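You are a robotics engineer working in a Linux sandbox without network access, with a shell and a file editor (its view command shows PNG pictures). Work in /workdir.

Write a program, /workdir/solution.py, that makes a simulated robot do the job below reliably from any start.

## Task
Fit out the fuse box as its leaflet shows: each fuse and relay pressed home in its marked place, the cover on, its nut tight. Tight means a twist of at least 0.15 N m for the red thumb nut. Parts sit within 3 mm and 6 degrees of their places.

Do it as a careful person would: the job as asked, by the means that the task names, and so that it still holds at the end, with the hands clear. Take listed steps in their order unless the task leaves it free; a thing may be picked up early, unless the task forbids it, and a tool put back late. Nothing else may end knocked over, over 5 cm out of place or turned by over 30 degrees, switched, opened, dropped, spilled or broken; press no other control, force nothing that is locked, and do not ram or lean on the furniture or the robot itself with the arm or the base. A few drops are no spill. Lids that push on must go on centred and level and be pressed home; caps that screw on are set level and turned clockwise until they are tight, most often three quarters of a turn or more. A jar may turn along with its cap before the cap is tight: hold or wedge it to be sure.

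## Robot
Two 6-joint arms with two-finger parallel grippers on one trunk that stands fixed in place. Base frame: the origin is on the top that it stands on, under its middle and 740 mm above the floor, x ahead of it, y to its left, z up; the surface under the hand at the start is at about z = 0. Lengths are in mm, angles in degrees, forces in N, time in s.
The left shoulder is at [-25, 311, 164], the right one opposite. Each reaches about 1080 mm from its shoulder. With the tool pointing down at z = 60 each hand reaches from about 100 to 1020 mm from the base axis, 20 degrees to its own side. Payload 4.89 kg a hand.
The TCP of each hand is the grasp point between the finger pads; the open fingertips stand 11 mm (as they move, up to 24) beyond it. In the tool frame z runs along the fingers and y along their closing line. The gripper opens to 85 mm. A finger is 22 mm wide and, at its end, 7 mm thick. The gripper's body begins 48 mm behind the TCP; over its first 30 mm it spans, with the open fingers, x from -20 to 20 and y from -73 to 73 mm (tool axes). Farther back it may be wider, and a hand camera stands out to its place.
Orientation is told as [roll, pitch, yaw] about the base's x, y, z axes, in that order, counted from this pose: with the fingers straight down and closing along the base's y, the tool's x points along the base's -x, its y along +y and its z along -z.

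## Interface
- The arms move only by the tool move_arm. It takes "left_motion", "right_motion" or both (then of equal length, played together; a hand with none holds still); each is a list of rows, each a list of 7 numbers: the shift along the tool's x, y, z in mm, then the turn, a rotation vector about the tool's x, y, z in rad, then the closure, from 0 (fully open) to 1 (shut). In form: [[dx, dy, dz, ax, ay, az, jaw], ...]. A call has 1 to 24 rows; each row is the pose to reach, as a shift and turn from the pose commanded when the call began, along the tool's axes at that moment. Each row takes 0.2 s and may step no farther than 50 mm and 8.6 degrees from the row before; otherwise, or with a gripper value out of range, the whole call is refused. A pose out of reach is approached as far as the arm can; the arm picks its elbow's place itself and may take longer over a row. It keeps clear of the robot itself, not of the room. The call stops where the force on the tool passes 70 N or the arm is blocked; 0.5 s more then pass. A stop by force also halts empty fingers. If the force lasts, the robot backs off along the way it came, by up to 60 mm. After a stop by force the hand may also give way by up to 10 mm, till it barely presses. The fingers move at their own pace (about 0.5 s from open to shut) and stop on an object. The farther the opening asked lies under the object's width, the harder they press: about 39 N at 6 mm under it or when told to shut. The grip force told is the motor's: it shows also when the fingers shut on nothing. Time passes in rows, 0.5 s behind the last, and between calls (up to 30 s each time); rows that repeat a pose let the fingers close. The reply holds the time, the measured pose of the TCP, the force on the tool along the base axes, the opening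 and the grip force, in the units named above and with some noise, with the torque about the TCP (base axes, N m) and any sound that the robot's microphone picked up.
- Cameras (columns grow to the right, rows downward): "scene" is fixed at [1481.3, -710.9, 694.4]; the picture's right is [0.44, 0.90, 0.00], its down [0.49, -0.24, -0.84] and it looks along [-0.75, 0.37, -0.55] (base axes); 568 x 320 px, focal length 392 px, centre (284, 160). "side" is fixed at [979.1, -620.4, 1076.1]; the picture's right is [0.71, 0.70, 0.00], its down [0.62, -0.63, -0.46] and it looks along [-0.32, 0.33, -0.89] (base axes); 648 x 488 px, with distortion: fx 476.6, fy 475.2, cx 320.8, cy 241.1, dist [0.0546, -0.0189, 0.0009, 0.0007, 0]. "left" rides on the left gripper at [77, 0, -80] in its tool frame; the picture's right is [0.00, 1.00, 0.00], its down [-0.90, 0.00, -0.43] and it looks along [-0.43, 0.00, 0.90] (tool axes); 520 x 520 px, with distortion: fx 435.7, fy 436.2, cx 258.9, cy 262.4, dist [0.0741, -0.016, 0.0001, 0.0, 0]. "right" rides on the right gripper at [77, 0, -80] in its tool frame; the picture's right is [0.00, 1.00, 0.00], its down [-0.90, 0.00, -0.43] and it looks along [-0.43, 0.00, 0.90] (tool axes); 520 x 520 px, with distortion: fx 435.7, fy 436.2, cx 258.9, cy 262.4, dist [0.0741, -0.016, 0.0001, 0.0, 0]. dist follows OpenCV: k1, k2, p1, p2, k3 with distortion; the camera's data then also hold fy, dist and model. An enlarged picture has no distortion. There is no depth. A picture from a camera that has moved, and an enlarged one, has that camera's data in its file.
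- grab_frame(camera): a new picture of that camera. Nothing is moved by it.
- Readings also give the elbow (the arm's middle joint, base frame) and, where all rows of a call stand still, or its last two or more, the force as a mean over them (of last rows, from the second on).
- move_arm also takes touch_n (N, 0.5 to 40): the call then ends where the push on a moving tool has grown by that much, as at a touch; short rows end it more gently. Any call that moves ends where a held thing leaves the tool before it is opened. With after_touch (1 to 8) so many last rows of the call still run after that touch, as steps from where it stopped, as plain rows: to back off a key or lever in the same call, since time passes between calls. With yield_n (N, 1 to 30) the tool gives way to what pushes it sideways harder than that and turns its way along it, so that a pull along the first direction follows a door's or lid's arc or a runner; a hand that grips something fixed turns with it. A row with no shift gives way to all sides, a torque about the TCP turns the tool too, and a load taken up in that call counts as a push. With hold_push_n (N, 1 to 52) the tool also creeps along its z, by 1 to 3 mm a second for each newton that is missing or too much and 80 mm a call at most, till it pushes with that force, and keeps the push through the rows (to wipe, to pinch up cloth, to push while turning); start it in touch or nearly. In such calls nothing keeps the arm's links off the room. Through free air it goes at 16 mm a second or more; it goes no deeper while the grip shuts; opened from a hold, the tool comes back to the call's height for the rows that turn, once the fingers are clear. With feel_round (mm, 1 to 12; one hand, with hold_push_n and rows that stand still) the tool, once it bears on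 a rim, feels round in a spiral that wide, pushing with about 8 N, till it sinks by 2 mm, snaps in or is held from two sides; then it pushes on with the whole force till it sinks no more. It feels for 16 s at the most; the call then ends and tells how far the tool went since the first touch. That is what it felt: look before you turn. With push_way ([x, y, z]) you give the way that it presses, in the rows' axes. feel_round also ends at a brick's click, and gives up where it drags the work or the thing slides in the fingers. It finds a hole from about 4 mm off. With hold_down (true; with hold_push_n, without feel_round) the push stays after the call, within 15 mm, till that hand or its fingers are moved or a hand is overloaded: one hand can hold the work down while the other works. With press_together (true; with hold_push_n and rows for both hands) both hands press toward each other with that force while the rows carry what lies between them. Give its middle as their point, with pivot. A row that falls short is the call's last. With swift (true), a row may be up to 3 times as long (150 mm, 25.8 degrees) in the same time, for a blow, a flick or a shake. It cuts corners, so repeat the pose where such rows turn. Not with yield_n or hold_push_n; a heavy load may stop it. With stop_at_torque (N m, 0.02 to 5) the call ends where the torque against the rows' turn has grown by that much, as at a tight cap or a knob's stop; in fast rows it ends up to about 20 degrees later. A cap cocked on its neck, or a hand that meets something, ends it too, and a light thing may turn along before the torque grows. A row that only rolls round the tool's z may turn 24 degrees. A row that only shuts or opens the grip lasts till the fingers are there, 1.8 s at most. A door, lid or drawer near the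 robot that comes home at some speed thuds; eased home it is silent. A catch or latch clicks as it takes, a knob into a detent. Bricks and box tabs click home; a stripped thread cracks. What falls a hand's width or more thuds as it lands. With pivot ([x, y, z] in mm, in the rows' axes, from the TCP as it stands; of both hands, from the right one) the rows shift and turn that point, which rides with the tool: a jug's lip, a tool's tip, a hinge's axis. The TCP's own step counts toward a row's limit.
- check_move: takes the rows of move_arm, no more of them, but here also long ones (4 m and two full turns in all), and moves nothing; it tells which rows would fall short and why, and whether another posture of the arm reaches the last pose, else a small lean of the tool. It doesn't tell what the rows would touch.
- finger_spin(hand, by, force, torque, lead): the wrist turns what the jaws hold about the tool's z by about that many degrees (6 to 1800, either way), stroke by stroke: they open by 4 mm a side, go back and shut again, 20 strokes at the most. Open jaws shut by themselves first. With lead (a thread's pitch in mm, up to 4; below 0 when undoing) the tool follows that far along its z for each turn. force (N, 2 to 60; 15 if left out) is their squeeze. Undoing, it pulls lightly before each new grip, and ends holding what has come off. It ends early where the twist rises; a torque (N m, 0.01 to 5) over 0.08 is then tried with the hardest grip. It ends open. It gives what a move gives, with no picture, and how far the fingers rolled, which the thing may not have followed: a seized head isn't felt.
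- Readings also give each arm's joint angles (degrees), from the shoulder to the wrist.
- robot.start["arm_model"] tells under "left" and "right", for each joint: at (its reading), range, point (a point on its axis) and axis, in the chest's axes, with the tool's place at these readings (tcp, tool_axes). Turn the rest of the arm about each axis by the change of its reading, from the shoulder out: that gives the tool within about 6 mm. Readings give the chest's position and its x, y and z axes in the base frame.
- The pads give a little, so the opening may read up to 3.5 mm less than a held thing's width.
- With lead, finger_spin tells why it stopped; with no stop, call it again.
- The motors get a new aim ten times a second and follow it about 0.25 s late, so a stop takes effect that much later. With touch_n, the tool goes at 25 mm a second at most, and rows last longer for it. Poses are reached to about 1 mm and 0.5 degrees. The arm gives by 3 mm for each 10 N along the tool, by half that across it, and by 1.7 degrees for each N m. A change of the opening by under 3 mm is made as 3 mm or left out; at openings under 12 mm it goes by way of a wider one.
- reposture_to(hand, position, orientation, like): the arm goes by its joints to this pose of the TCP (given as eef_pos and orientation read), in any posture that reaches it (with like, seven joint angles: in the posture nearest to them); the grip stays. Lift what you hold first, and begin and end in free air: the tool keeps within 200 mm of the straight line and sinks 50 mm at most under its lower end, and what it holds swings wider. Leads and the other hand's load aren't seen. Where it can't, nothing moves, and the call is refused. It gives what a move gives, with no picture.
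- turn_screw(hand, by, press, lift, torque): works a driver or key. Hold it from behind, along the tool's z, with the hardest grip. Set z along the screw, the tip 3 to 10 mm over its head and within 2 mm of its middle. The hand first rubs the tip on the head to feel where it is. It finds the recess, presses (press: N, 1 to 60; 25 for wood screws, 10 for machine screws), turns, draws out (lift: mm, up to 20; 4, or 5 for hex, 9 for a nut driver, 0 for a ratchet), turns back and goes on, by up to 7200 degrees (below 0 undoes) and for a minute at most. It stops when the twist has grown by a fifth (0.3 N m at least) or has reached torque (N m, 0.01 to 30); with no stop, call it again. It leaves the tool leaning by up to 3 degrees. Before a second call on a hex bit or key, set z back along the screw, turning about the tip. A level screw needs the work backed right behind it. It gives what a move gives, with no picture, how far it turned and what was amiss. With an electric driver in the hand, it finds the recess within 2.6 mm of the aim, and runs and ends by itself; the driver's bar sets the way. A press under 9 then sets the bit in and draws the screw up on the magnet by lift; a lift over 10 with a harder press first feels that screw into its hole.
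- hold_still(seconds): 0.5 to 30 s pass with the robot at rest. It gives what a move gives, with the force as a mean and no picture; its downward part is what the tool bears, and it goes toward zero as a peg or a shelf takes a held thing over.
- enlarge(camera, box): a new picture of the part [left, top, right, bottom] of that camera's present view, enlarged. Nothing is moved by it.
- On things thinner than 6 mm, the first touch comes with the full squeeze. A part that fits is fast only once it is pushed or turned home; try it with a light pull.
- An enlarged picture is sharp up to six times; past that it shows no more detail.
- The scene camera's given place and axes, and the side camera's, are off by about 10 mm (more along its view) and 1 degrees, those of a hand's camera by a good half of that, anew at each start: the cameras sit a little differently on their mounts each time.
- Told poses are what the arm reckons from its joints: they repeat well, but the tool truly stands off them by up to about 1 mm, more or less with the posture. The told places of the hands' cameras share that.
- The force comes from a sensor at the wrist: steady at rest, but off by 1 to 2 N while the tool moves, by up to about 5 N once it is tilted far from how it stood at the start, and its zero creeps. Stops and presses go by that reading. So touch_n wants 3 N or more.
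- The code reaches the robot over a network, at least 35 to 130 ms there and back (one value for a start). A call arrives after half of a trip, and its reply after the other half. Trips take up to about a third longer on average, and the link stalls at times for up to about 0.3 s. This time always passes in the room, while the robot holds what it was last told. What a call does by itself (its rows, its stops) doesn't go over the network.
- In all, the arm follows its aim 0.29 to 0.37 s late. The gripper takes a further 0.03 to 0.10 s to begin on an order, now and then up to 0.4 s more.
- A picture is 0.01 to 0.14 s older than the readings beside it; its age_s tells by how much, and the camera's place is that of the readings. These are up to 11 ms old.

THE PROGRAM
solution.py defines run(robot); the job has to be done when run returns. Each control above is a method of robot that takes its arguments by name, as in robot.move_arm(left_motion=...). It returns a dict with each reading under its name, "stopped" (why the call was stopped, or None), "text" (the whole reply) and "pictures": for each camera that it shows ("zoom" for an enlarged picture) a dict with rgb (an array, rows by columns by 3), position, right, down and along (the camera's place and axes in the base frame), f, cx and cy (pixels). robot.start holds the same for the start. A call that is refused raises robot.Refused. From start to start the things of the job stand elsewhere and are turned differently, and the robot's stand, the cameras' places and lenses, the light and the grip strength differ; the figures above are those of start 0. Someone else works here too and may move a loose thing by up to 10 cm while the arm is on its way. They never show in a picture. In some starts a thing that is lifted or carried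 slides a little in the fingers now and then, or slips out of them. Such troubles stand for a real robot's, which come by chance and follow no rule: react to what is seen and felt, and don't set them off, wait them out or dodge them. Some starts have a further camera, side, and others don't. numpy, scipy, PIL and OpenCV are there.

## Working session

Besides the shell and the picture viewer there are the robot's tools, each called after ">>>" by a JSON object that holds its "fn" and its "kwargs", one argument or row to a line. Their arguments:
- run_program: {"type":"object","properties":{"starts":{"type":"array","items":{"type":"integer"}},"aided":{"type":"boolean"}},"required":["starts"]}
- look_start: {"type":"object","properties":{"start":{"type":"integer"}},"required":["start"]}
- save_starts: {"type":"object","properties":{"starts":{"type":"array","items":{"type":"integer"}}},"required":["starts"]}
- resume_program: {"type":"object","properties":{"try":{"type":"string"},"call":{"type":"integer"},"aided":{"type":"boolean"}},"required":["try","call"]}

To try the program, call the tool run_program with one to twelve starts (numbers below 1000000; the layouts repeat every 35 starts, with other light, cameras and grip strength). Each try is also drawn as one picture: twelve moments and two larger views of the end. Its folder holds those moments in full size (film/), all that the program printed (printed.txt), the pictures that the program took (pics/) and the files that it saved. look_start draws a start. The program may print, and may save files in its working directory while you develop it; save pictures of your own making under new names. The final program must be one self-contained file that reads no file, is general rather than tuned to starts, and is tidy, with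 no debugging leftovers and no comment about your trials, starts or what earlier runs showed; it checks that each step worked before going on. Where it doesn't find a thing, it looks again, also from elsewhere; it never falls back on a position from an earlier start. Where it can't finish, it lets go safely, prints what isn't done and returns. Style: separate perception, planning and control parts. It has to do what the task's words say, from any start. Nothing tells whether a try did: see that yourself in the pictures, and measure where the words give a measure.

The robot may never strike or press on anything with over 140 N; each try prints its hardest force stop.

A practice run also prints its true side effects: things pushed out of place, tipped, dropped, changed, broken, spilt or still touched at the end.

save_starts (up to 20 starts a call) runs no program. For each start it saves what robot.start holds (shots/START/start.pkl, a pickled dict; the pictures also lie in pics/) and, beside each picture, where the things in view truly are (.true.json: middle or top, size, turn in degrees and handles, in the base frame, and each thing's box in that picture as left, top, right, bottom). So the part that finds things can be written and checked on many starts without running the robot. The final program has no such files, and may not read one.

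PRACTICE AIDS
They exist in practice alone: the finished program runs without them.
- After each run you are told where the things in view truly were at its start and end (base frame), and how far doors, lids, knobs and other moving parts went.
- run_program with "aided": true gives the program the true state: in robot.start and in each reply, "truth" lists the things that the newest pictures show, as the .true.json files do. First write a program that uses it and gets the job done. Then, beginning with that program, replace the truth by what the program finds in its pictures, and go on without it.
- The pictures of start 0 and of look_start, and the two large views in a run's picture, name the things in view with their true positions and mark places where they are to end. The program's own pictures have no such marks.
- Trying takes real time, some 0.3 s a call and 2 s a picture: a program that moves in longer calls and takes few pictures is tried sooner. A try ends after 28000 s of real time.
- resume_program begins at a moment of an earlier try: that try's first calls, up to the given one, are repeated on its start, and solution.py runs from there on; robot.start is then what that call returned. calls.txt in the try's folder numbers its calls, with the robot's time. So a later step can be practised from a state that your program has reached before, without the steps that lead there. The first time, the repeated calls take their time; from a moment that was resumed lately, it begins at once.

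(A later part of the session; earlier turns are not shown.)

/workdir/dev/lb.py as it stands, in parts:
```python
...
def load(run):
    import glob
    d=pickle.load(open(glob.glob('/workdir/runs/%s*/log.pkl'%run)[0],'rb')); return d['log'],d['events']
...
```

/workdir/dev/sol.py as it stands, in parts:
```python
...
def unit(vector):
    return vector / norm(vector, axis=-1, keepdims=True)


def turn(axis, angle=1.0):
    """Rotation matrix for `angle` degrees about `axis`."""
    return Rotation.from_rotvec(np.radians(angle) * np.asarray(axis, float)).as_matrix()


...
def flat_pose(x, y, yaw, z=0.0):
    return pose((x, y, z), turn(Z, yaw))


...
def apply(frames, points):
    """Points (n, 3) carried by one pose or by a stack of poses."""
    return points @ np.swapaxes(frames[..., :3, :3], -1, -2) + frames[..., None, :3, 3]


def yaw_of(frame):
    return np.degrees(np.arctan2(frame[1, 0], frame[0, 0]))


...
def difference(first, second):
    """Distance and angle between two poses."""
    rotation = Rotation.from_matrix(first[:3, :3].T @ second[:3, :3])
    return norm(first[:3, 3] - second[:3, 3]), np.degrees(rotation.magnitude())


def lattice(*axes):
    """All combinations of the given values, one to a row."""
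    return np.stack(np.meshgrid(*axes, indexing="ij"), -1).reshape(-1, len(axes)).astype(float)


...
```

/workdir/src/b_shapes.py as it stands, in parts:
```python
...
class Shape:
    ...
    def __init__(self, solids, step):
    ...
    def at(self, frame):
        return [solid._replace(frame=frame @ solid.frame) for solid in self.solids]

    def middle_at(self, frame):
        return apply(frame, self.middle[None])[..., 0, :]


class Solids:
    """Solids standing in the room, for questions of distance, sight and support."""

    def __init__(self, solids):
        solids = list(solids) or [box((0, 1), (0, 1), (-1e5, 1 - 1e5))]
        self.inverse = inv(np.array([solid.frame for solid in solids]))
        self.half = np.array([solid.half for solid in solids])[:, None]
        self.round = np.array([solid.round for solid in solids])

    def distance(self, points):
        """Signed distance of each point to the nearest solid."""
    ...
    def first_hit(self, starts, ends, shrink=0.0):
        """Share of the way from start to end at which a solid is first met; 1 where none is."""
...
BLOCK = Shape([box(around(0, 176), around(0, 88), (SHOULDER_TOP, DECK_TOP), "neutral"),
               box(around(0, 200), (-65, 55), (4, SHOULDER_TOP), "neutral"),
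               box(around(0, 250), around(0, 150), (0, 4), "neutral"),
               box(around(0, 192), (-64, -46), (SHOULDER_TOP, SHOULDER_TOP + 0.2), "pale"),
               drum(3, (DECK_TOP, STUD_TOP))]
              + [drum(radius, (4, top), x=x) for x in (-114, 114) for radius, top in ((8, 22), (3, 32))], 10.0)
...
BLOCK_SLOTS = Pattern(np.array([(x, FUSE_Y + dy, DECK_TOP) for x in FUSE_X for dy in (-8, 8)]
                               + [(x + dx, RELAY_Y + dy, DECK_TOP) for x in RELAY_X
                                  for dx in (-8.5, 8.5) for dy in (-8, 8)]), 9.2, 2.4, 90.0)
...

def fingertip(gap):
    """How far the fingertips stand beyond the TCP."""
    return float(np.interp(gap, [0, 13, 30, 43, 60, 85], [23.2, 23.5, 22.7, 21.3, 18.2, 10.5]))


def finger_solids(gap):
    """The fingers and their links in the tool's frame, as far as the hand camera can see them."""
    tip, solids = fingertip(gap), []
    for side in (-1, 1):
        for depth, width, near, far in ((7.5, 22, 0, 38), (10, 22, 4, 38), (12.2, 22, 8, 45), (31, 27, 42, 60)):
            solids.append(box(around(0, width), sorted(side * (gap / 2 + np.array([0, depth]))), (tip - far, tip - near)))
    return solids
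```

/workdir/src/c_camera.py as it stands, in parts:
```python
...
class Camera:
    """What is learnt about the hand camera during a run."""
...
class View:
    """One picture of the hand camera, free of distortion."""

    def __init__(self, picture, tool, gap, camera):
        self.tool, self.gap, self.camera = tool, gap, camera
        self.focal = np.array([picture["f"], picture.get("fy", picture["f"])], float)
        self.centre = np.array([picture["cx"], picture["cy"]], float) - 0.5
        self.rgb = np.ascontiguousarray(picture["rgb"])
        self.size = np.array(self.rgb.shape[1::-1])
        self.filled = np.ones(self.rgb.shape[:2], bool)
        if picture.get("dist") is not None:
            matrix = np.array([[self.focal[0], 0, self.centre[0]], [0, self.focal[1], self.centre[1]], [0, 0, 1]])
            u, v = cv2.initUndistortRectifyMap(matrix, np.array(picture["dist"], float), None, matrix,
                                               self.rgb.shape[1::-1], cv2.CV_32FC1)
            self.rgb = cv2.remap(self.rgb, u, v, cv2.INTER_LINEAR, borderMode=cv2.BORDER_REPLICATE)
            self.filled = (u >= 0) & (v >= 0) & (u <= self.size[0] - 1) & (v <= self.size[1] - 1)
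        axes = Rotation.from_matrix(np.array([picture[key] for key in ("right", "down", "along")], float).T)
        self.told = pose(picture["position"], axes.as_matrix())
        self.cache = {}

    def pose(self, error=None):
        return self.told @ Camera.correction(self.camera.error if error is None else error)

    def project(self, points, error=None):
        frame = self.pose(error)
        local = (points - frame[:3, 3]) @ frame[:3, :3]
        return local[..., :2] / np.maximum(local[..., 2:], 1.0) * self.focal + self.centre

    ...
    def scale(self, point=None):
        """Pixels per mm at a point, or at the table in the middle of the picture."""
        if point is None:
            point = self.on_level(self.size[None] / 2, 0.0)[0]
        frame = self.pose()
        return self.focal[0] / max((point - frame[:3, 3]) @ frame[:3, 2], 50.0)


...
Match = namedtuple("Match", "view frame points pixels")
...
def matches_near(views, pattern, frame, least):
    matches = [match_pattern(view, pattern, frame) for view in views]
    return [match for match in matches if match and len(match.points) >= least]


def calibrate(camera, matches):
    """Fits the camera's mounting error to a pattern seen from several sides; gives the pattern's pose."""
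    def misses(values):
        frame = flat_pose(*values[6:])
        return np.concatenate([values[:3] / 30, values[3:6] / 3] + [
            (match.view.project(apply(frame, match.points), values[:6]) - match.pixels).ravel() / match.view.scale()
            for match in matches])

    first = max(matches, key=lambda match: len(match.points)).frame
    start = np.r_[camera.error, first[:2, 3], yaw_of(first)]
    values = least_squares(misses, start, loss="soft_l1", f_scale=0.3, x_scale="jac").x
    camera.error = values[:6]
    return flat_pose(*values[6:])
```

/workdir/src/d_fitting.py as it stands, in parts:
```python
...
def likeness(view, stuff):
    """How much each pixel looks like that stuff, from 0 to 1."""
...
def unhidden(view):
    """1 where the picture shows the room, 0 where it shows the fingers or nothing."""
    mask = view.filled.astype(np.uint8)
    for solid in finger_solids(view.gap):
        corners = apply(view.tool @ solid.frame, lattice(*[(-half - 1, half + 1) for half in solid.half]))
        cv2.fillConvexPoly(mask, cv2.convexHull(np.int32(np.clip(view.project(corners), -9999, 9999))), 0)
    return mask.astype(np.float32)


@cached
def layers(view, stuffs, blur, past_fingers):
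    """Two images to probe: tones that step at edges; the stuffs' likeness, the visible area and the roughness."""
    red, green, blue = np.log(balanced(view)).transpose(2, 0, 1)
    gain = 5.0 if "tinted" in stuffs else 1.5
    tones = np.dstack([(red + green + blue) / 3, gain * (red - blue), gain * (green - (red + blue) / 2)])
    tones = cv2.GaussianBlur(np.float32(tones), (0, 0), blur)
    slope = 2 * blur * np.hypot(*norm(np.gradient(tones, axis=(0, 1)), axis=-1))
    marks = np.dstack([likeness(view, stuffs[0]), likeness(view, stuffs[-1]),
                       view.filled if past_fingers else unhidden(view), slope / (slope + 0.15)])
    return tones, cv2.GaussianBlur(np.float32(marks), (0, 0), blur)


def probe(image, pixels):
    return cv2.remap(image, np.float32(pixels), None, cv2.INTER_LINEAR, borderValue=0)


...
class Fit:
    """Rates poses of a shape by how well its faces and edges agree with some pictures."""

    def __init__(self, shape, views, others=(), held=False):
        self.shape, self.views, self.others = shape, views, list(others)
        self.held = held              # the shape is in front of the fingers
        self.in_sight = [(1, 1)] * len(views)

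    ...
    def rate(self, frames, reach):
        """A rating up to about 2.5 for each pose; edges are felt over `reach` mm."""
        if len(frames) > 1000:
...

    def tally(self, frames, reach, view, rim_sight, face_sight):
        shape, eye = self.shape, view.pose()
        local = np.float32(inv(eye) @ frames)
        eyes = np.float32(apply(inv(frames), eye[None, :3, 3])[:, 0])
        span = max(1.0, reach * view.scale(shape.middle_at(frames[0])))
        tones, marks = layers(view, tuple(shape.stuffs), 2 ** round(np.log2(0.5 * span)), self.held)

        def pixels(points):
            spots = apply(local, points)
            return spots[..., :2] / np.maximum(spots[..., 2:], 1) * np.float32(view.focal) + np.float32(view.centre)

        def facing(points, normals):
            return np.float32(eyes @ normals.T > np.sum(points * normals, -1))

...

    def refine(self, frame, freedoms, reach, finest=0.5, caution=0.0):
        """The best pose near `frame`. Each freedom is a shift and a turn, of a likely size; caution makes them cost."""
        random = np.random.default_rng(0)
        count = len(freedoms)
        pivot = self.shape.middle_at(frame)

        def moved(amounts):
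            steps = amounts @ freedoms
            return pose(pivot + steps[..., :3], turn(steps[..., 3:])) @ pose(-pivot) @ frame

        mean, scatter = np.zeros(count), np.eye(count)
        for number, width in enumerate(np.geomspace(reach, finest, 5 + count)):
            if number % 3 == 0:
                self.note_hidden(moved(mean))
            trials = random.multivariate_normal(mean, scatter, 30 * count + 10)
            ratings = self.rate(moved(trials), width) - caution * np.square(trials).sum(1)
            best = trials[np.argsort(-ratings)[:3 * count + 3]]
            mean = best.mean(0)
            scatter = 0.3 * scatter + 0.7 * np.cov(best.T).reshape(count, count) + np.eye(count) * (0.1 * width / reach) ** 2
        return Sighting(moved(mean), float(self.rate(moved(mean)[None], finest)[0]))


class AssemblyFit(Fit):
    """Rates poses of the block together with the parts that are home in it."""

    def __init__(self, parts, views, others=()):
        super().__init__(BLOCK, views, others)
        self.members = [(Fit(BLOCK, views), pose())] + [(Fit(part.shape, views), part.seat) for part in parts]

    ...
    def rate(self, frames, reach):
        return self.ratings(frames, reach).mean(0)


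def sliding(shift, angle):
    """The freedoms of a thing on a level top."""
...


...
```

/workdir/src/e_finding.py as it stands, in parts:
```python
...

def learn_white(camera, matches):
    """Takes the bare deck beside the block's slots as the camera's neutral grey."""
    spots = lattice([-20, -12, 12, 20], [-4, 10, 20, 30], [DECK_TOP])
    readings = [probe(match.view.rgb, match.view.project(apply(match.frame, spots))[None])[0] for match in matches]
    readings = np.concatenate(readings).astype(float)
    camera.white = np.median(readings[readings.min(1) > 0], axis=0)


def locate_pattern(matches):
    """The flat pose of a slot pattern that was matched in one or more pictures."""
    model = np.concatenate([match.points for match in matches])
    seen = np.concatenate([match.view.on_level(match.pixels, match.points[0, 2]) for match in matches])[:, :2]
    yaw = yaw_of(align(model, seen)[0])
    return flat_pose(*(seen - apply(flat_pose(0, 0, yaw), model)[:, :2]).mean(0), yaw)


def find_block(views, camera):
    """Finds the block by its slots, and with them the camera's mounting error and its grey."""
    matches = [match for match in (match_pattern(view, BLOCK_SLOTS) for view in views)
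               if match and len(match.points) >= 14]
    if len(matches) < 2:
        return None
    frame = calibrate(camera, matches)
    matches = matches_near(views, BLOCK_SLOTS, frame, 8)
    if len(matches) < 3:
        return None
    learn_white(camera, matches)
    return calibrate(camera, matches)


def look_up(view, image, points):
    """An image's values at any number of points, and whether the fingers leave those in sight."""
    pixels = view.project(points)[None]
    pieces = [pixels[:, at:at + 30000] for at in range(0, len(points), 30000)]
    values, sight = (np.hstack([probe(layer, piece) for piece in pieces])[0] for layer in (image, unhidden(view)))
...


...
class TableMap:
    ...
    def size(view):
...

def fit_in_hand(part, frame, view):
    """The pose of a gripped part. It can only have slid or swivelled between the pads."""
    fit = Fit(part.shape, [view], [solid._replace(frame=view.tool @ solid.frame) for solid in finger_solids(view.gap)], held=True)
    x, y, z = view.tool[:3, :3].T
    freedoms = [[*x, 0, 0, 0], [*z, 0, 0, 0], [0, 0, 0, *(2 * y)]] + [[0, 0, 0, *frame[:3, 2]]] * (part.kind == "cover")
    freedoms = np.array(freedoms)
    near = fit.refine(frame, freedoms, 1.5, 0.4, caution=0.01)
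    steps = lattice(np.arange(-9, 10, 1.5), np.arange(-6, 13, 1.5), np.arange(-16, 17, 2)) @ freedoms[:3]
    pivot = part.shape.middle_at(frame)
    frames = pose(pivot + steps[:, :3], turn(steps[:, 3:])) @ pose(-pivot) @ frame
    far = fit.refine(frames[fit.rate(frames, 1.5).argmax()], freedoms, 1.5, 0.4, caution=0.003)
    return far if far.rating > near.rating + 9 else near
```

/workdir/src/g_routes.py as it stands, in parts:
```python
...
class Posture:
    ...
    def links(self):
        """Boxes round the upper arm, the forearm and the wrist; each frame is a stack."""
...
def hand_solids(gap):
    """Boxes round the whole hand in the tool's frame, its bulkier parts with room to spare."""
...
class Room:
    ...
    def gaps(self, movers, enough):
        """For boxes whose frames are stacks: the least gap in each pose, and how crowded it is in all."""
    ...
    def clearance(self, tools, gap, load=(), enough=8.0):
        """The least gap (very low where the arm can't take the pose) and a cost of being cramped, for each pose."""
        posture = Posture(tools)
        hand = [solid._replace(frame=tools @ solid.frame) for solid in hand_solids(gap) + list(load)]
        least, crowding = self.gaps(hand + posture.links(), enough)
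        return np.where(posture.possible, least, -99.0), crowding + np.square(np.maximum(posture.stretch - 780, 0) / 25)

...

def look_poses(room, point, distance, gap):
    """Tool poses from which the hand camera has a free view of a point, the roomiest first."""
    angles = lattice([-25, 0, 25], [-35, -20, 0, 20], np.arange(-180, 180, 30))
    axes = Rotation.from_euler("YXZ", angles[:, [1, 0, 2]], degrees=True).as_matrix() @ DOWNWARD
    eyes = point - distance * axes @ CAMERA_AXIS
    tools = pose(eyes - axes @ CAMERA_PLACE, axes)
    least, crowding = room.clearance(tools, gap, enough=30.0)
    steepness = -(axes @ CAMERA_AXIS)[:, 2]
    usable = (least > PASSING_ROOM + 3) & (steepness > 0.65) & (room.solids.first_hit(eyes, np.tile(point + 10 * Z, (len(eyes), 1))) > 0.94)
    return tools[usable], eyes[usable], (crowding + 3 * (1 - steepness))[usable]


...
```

```bash
cd /workdir; cp -r src dev/src_v1; python3 - <<'EOF'
def sub(f,a,b,n=1):
    s=open('src/'+f).read(); assert s.count(a)>=1,(f,a); open('src/'+f,'w').write(s.replace(a,b) if n==0 else s.replace(a,b,n))
def cut(f,a,b=None):
    s=open('src/'+f).read(); i=s.index(a); j=len(s) if b is None else s.index(b,i); open('src/'+f,'w').write((s[:i]+s[j:]).rstrip()+'\n')
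# shapes
sub('b_shapes.py','''

def fingertip(gap):''','''# The edges of one pad that this camera sees while the hand is wide open, by their ends in the tool's frame.
PAD_EDGES = np.array([[(-12.7, 43.0, -22.0), (-12.7, 43.0, 4.0)], [(-8.7, 41.7, 7.8), (5.3, 41.7, 7.8)],
                      [(9.3, 44.5, -22.0), (9.3, 44.5, 5.0)], [(9.3, 49.8, -22.0), (9.3, 49.8, 5.0)],
                      [(9.3, 43.7, 7.6), (9.3, 48.2, 7.6)], [(9.3, 44.7, -30.0), (9.3, 48.2, -30.0)]])


def fingertip(gap):''')
sub('b_shapes.py','''    def middle_at(self, frame):''','''    def middle_at(self, frame):''')
sub('b_shapes.py','''class Solids:''','''def carried(frame, solids):
    return [solid._replace(frame=frame @ solid.frame) for solid in solids]


class Solids:''')
sub('b_shapes.py','''        return [solid._replace(frame=frame @ solid.frame) for solid in self.solids]''','''        return carried(frame, self.solids)''')
# camera
sub('c_camera.py','''    def __init__(self, picture, tool, gap, camera):
        self.tool, self.gap, self.camera = tool, gap, camera
''','''    def __init__(self, picture, tool, gap, camera, load=()):
        self.tool, self.camera = tool, camera
        self.hand = carried(tool, finger_solids(gap) + list(load))
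''')
sub('c_camera.py','''def calibrate(camera, matches):
    """Fits the camera's mounting error to a pattern seen from several sides; gives the pattern's pose."""
    def misses(values):
        frame = flat_pose(*values[6:])
        return np.concatenate([values[:3] / 30, values[3:6] / 3] + [
            (match.view.project(apply(frame, match.points), values[:6]) - match.pixels).ravel() / match.view.scale()
            for match in matches])

    first = max(matches, key=lambda match: len(match.points)).frame
    start = np.r_[camera.error, first[:2, 3], yaw_of(first)]
    values = least_squares(misses, start, loss="soft_l1", f_scale=0.3, x_scale="jac").x
    camera.error = values[:6]
    return flat_pose(*values[6:])''','''def calibrate(camera, matches, pads=None):
    """Fits the camera's mounting error to a pattern seen from several sides, and to the pads; gives the pattern's pose."""
    def miss(match, frame, error):
        return (match.view.project(apply(frame, match.points), error) - match.pixels).ravel()

    def misses(values):
        error, frame = values[:6], flat_pose(*values[6:])
        return np.concatenate([error[:3] / 30, error[3:] / 3, values[9:] / 2, miss(pads, pads.frame, error) if pads else []]
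                              + [miss(match, frame, error) / match.view.scale() for match in matches])

    first = max(matches, key=lambda match: len(match.points)).frame
    start = np.r_[camera.error, first[:2, 3], yaw_of(first), 0]
    values = least_squares(misses, start, loss="soft_l1", f_scale=0.3, x_scale="jac").x
    camera.error = values[:6]
    return flat_pose(*values[6:9])''')
# fitting
sub('d_fitting.py','''    """1 where the picture shows the room, 0 where it shows the fingers or nothing."""
    mask = view.filled.astype(np.uint8)
    for solid in finger_solids(view.gap):
        corners = apply(view.tool @ solid.frame, lattice(*[(-half - 1, half + 1) for half in solid.half]))''','''    """1 where the picture shows the room, 0 where it shows the fingers, their load or nothing."""
    mask = view.filled.astype(np.uint8)
    for solid in view.hand:
        corners = apply(solid.frame, lattice(*[(-half - 1, half + 1) for half in solid.half]))''')
sub('d_fitting.py','def layers(view, stuffs, blur, past_fingers):','def layers(view, stuffs, blur):')
sub('d_fitting.py','''    marks = np.dstack([likeness(view, stuffs[0]), likeness(view, stuffs[-1]),
                       view.filled if past_fingers else unhidden(view), slope / (slope + 0.15)])''','''    marks = np.dstack([likeness(view, stuffs[0]), likeness(view, stuffs[-1]), unhidden(view), slope / (slope + 0.15)])''')
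sub('d_fitting.py','others=(), held=False):','others=()):')
sub('d_fitting.py','''        self.held = held              # the shape is in front of the fingers
''','')
sub('d_fitting.py',', 2 ** round(np.log2(0.5 * span)), self.held)',', 2 ** round(np.log2(0.5 * span)))')
sub('d_fitting.py','''    def refine(self, frame, freedoms, reach, finest=0.5, caution=0.0):
        """The best pose near `frame`. Each freedom is a shift and a turn, of a likely size; caution makes them cost."""''','''    def refine(self, frame, freedoms, reach, finest):
        """The best pose near `frame`. Each freedom is a shift and a turn, of a likely size."""''')
sub('d_fitting.py','''            ratings = self.rate(moved(trials), width) - caution * np.square(trials).sum(1)
            best = trials[np.argsort(-ratings)[:3 * count + 3]]''','''            best = trials[np.argsort(-self.rate(moved(trials), width))[:3 * count + 3]]''')
# finding
cut('e_finding.py','def fit_in_hand')
sub('e_finding.py','''def find_block(views, camera):''','''def match_pads(views):
    """Finds the open hand's pads, whose edges stay put in all the pictures."""
    edges = np.mean([layers(view, ("neutral",), 0.5)[1][..., 3] for view in views], axis=0)
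    points = np.linspace(PAD_EDGES[:, 0], PAD_EDGES[:, 1], 10).reshape(-1, 3)
    points = np.r_[points, points * (1, -1, 1)]
    view, shift = views[0], np.zeros(3)
    for blur, step in ((2.5, 1.0), (1.2, 0.4), (0.5, 0.12)):
        shifts = shift + step * lattice(*[np.arange(-5, 6)] * 3)
        pixels = view.project(apply(view.tool, points + shifts[:, None]))
        inside = np.all(abs(pixels - view.size / 2) < view.size / 2 - 6, axis=-1)
        best = np.argmax(np.sum(probe(cv2.GaussianBlur(edges, (0, 0), blur), pixels) * inside, axis=1) / inside.sum(1))
        shift = shifts[best]
    return Match(view, view.tool, points[::6], pixels[best, ::6])


def find_block(views, camera):''')
sub('e_finding.py','''    learn_white(camera, matches)
    return calibrate(camera, matches)
''','''    learn_white(camera, matches)
    calibrate(camera, matches)
    return calibrate(camera, matches, match_pads(views))


def refind_block(views, frame, seated):
    """Finds the block, with the parts that are home in it, in the wider surroundings of its last pose; None if it isn't there."""
    steps = lattice(np.arange(-120, 121, 12), np.arange(-120, 121, 12), [0], np.arange(-30, 31, 10))
    frames = pose(frame[:3, 3] + steps[:, :3], turn(steps[:, 3:] * Z) @ frame[:3, :3])
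    likely = frames[np.argsort(-Fit(BLOCK, views).rate(frames, 8.0))[:3]]
    outline, whole = Fit(BLOCK, views), AssemblyFit(seated, views)
    rough = [outline.refine(trial, sliding(5, 4), 6.0, 1.5).frame for trial in likely] + [frame]
    best = max((whole.refine(trial, sliding(1.5, 0.8), 2.0, 0.6) for trial in rough), key=lambda sighting: sighting.rating)
    matches = matches_near(views, free_slots(seated), best.frame, 6)
    if matches:
        return locate_pattern(matches)
    return best.frame if seated and best.rating > 0.3 else None


def free_slots(seated):
    """The pattern of the block's slots that no part covers."""
    covering = Solids(part.shape.at(part.seat)[0] for part in seated)
    return BLOCK_SLOTS._replace(points=BLOCK_SLOTS.points[covering.distance(BLOCK_SLOTS.points) > 1])


def slots_in_sight(view, pattern, frame, solids):
    """How many of a pattern's slots a picture should show plainly."""
    points, eye = apply(frame, pattern.points), view.pose()[:3, 3]
    ends = pattern.length / 2 * frame[:3, :3] @ turn(Z, pattern.direction) @ X
    plain = unit(eye - points)[:, 2] > 0.55
    for spots in (points - 1.3 * ends, points + 1.3 * ends):
        plain &= look_up(view, unhidden(view), spots)[1] & (Solids(solids).first_hit(eye, spots + Z) >= 1)
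    return plain.sum()
''')
sub('g_routes.py','''        hand = [solid._replace(frame=tools @ solid.frame) for solid in hand_solids(gap) + list(load)]
        least, crowding = self.gaps(hand + posture.links(), enough)''','''        least, crowding = self.gaps(carried(tools, hand_solids(gap) + list(load)) + posture.links(), enough)''')
sub('g_routes.py','def look_poses(room, point, distance, gap):','def look_poses(room, point, distance, gap, load):')
sub('g_routes.py','room.clearance(tools, gap, enough=30.0)','room.clearance(tools, gap, load, 30.0)')
EOF
cat > dev/q10.py <<'EOF'
exec(open('/workdir/dev/lb.py').read())
rng=np.random.default_rng(1)
for s in [35,36,37,38,39,40,41,42,43,44,46]:
    d=pickle.load(open(f'/workdir/runs/008_start{s}/log.pkl','rb')); cam=Camera()
    V=[View(l['pic'],pose(l['p'],l['R']),l['gap'],cam) for l in d['log'][:10]]
    t=time.time(); b=find_block(V[:8],cam); T={x['name']:x for x in (d['truth'] if isinstance(d['truth'],list) else d['truth'].values())}
    print(s,cam.error,b[:2,3]-T['fuse block']['centre'][:2],'%.1f'%(yaw_of(b)-T['fuse block']['yaw']),'%.1fs'%(time.time()-t),end=' | ')
    for VV in (V[8:10],V[3:5]):
        t=time.time(); f=refind_block(VV,pose((*rng.uniform(-70,70,2),0))@b@flat_pose(0,0,rng.uniform(-20,20)),[])
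        print(None if f is None else np.array(difference(f,b)),'%.1fs'%(time.time()-t),end=' ')
    print()
EOF
python3 dev/q10.py
```

```text
35 [-3.58 -4.14 -6.56  0.18  0.    0.12] [ 0.03 -2.13] -0.3 1.4s | None 1.7s [0.45 0.04] 1.4s 
36 [ 1.6   0.32 -9.6   0.17  0.09  0.17] [-0.24  0.88] 0.4 1.1s | [0.22 0.02] 1.5s [0.14 0.01] 1.4s 
37 [  5.13   2.03 -12.08   0.17   0.05  -0.33] [-0.56  1.  ] 0.3 1.1s | [0.17 0.02] 1.5s [0.08 0.03] 1.3s 
38 [0.97 1.76 5.97 0.11 0.42 0.49] [ 2.14 -0.95] -0.1 1.1s | [0.29 0.01] 1.6s [0.14 0.01] 1.4s 
39 [ 1.36 -1.6   3.49  0.61  0.27 -0.58] [0.58 0.63] -0.0 1.1s | [0.17 0.01] 1.5s [0.17 0.01] 1.2s 
40 [ 2.13  1.84  0.73 -0.11  0.34  0.25] [-0.25  0.97] -0.2 1.0s | [0.11 0.03] 1.4s [0.09 0.03] 1.2s 
41 [  2.05  10.27 -11.52   0.04  -0.09  -0.46] [ 1.21 -1.3 ] -0.0 1.1s | [0.13 0.02] 1.4s [0.08 0.  ] 1.2s 
42 [ 2.01  7.13 -0.91  0.17  0.36  0.57] [-0.22 -0.9 ] -0.0 1.1s | [0.08 0.05] 1.5s [0.26 0.03] 1.2s 
43 [ 2.86 -2.09 -5.57  0.71  0.06 -0.27] [-0.59  1.83] 0.4 1.1s | [0.07 0.02] 1.5s [0.08 0.09] 1.2s 
44 [ 3.22  1.32  6.63  0.17  1.04 -0.33] [2.1  0.04] 0.4 1.1s | [26.96  0.03] 1.5s [0.36 0.01] 1.2s 
46 [ 3.42  3.02 -5.98 -0.28 -0.5   0.31] [0.69 0.12] 0.1 1.1s | [0.12 0.01] 1.5s [0.13 0.02] 1.2s 
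```

```bash
cd /workdir && wc -l src/*.py dev/wrap.py dev/lb.py && cat build.sh dev.sh
```

```text
   84 src/a_geometry.py
  195 src/b_shapes.py
  148 src/c_camera.py
  195 src/d_fitting.py
  287 src/e_finding.py
   29 src/f_bench.py
  176 src/g_routes.py
  190 src/h_grasps.py
  115 src/i_control.py
  124 src/j_scout.py
  205 src/k_job.py
   73 dev/wrap.py
   39 dev/lb.py
 1860 total
#!/bin/bash
# joins src/*.py into one file: build.sh [out]
cd /workdir; python3 - "$@" <<'P'
import glob,sys
out=sys.argv[1] if len(sys.argv)>1 else 'dev/sol.py'
open(out,'w').write('\n\n'.join(open(f).read().strip('\n')+'\n' for f in sorted(glob.glob('src/*.py'))))
P
#!/bin/bash
cd /workdir; ./build.sh && cat dev/sol.py dev/wrap.py > solution.py && (cd /tmp && python3 -c "import sys; sys.path.insert(0,'/workdir'); import solution") && echo built
```

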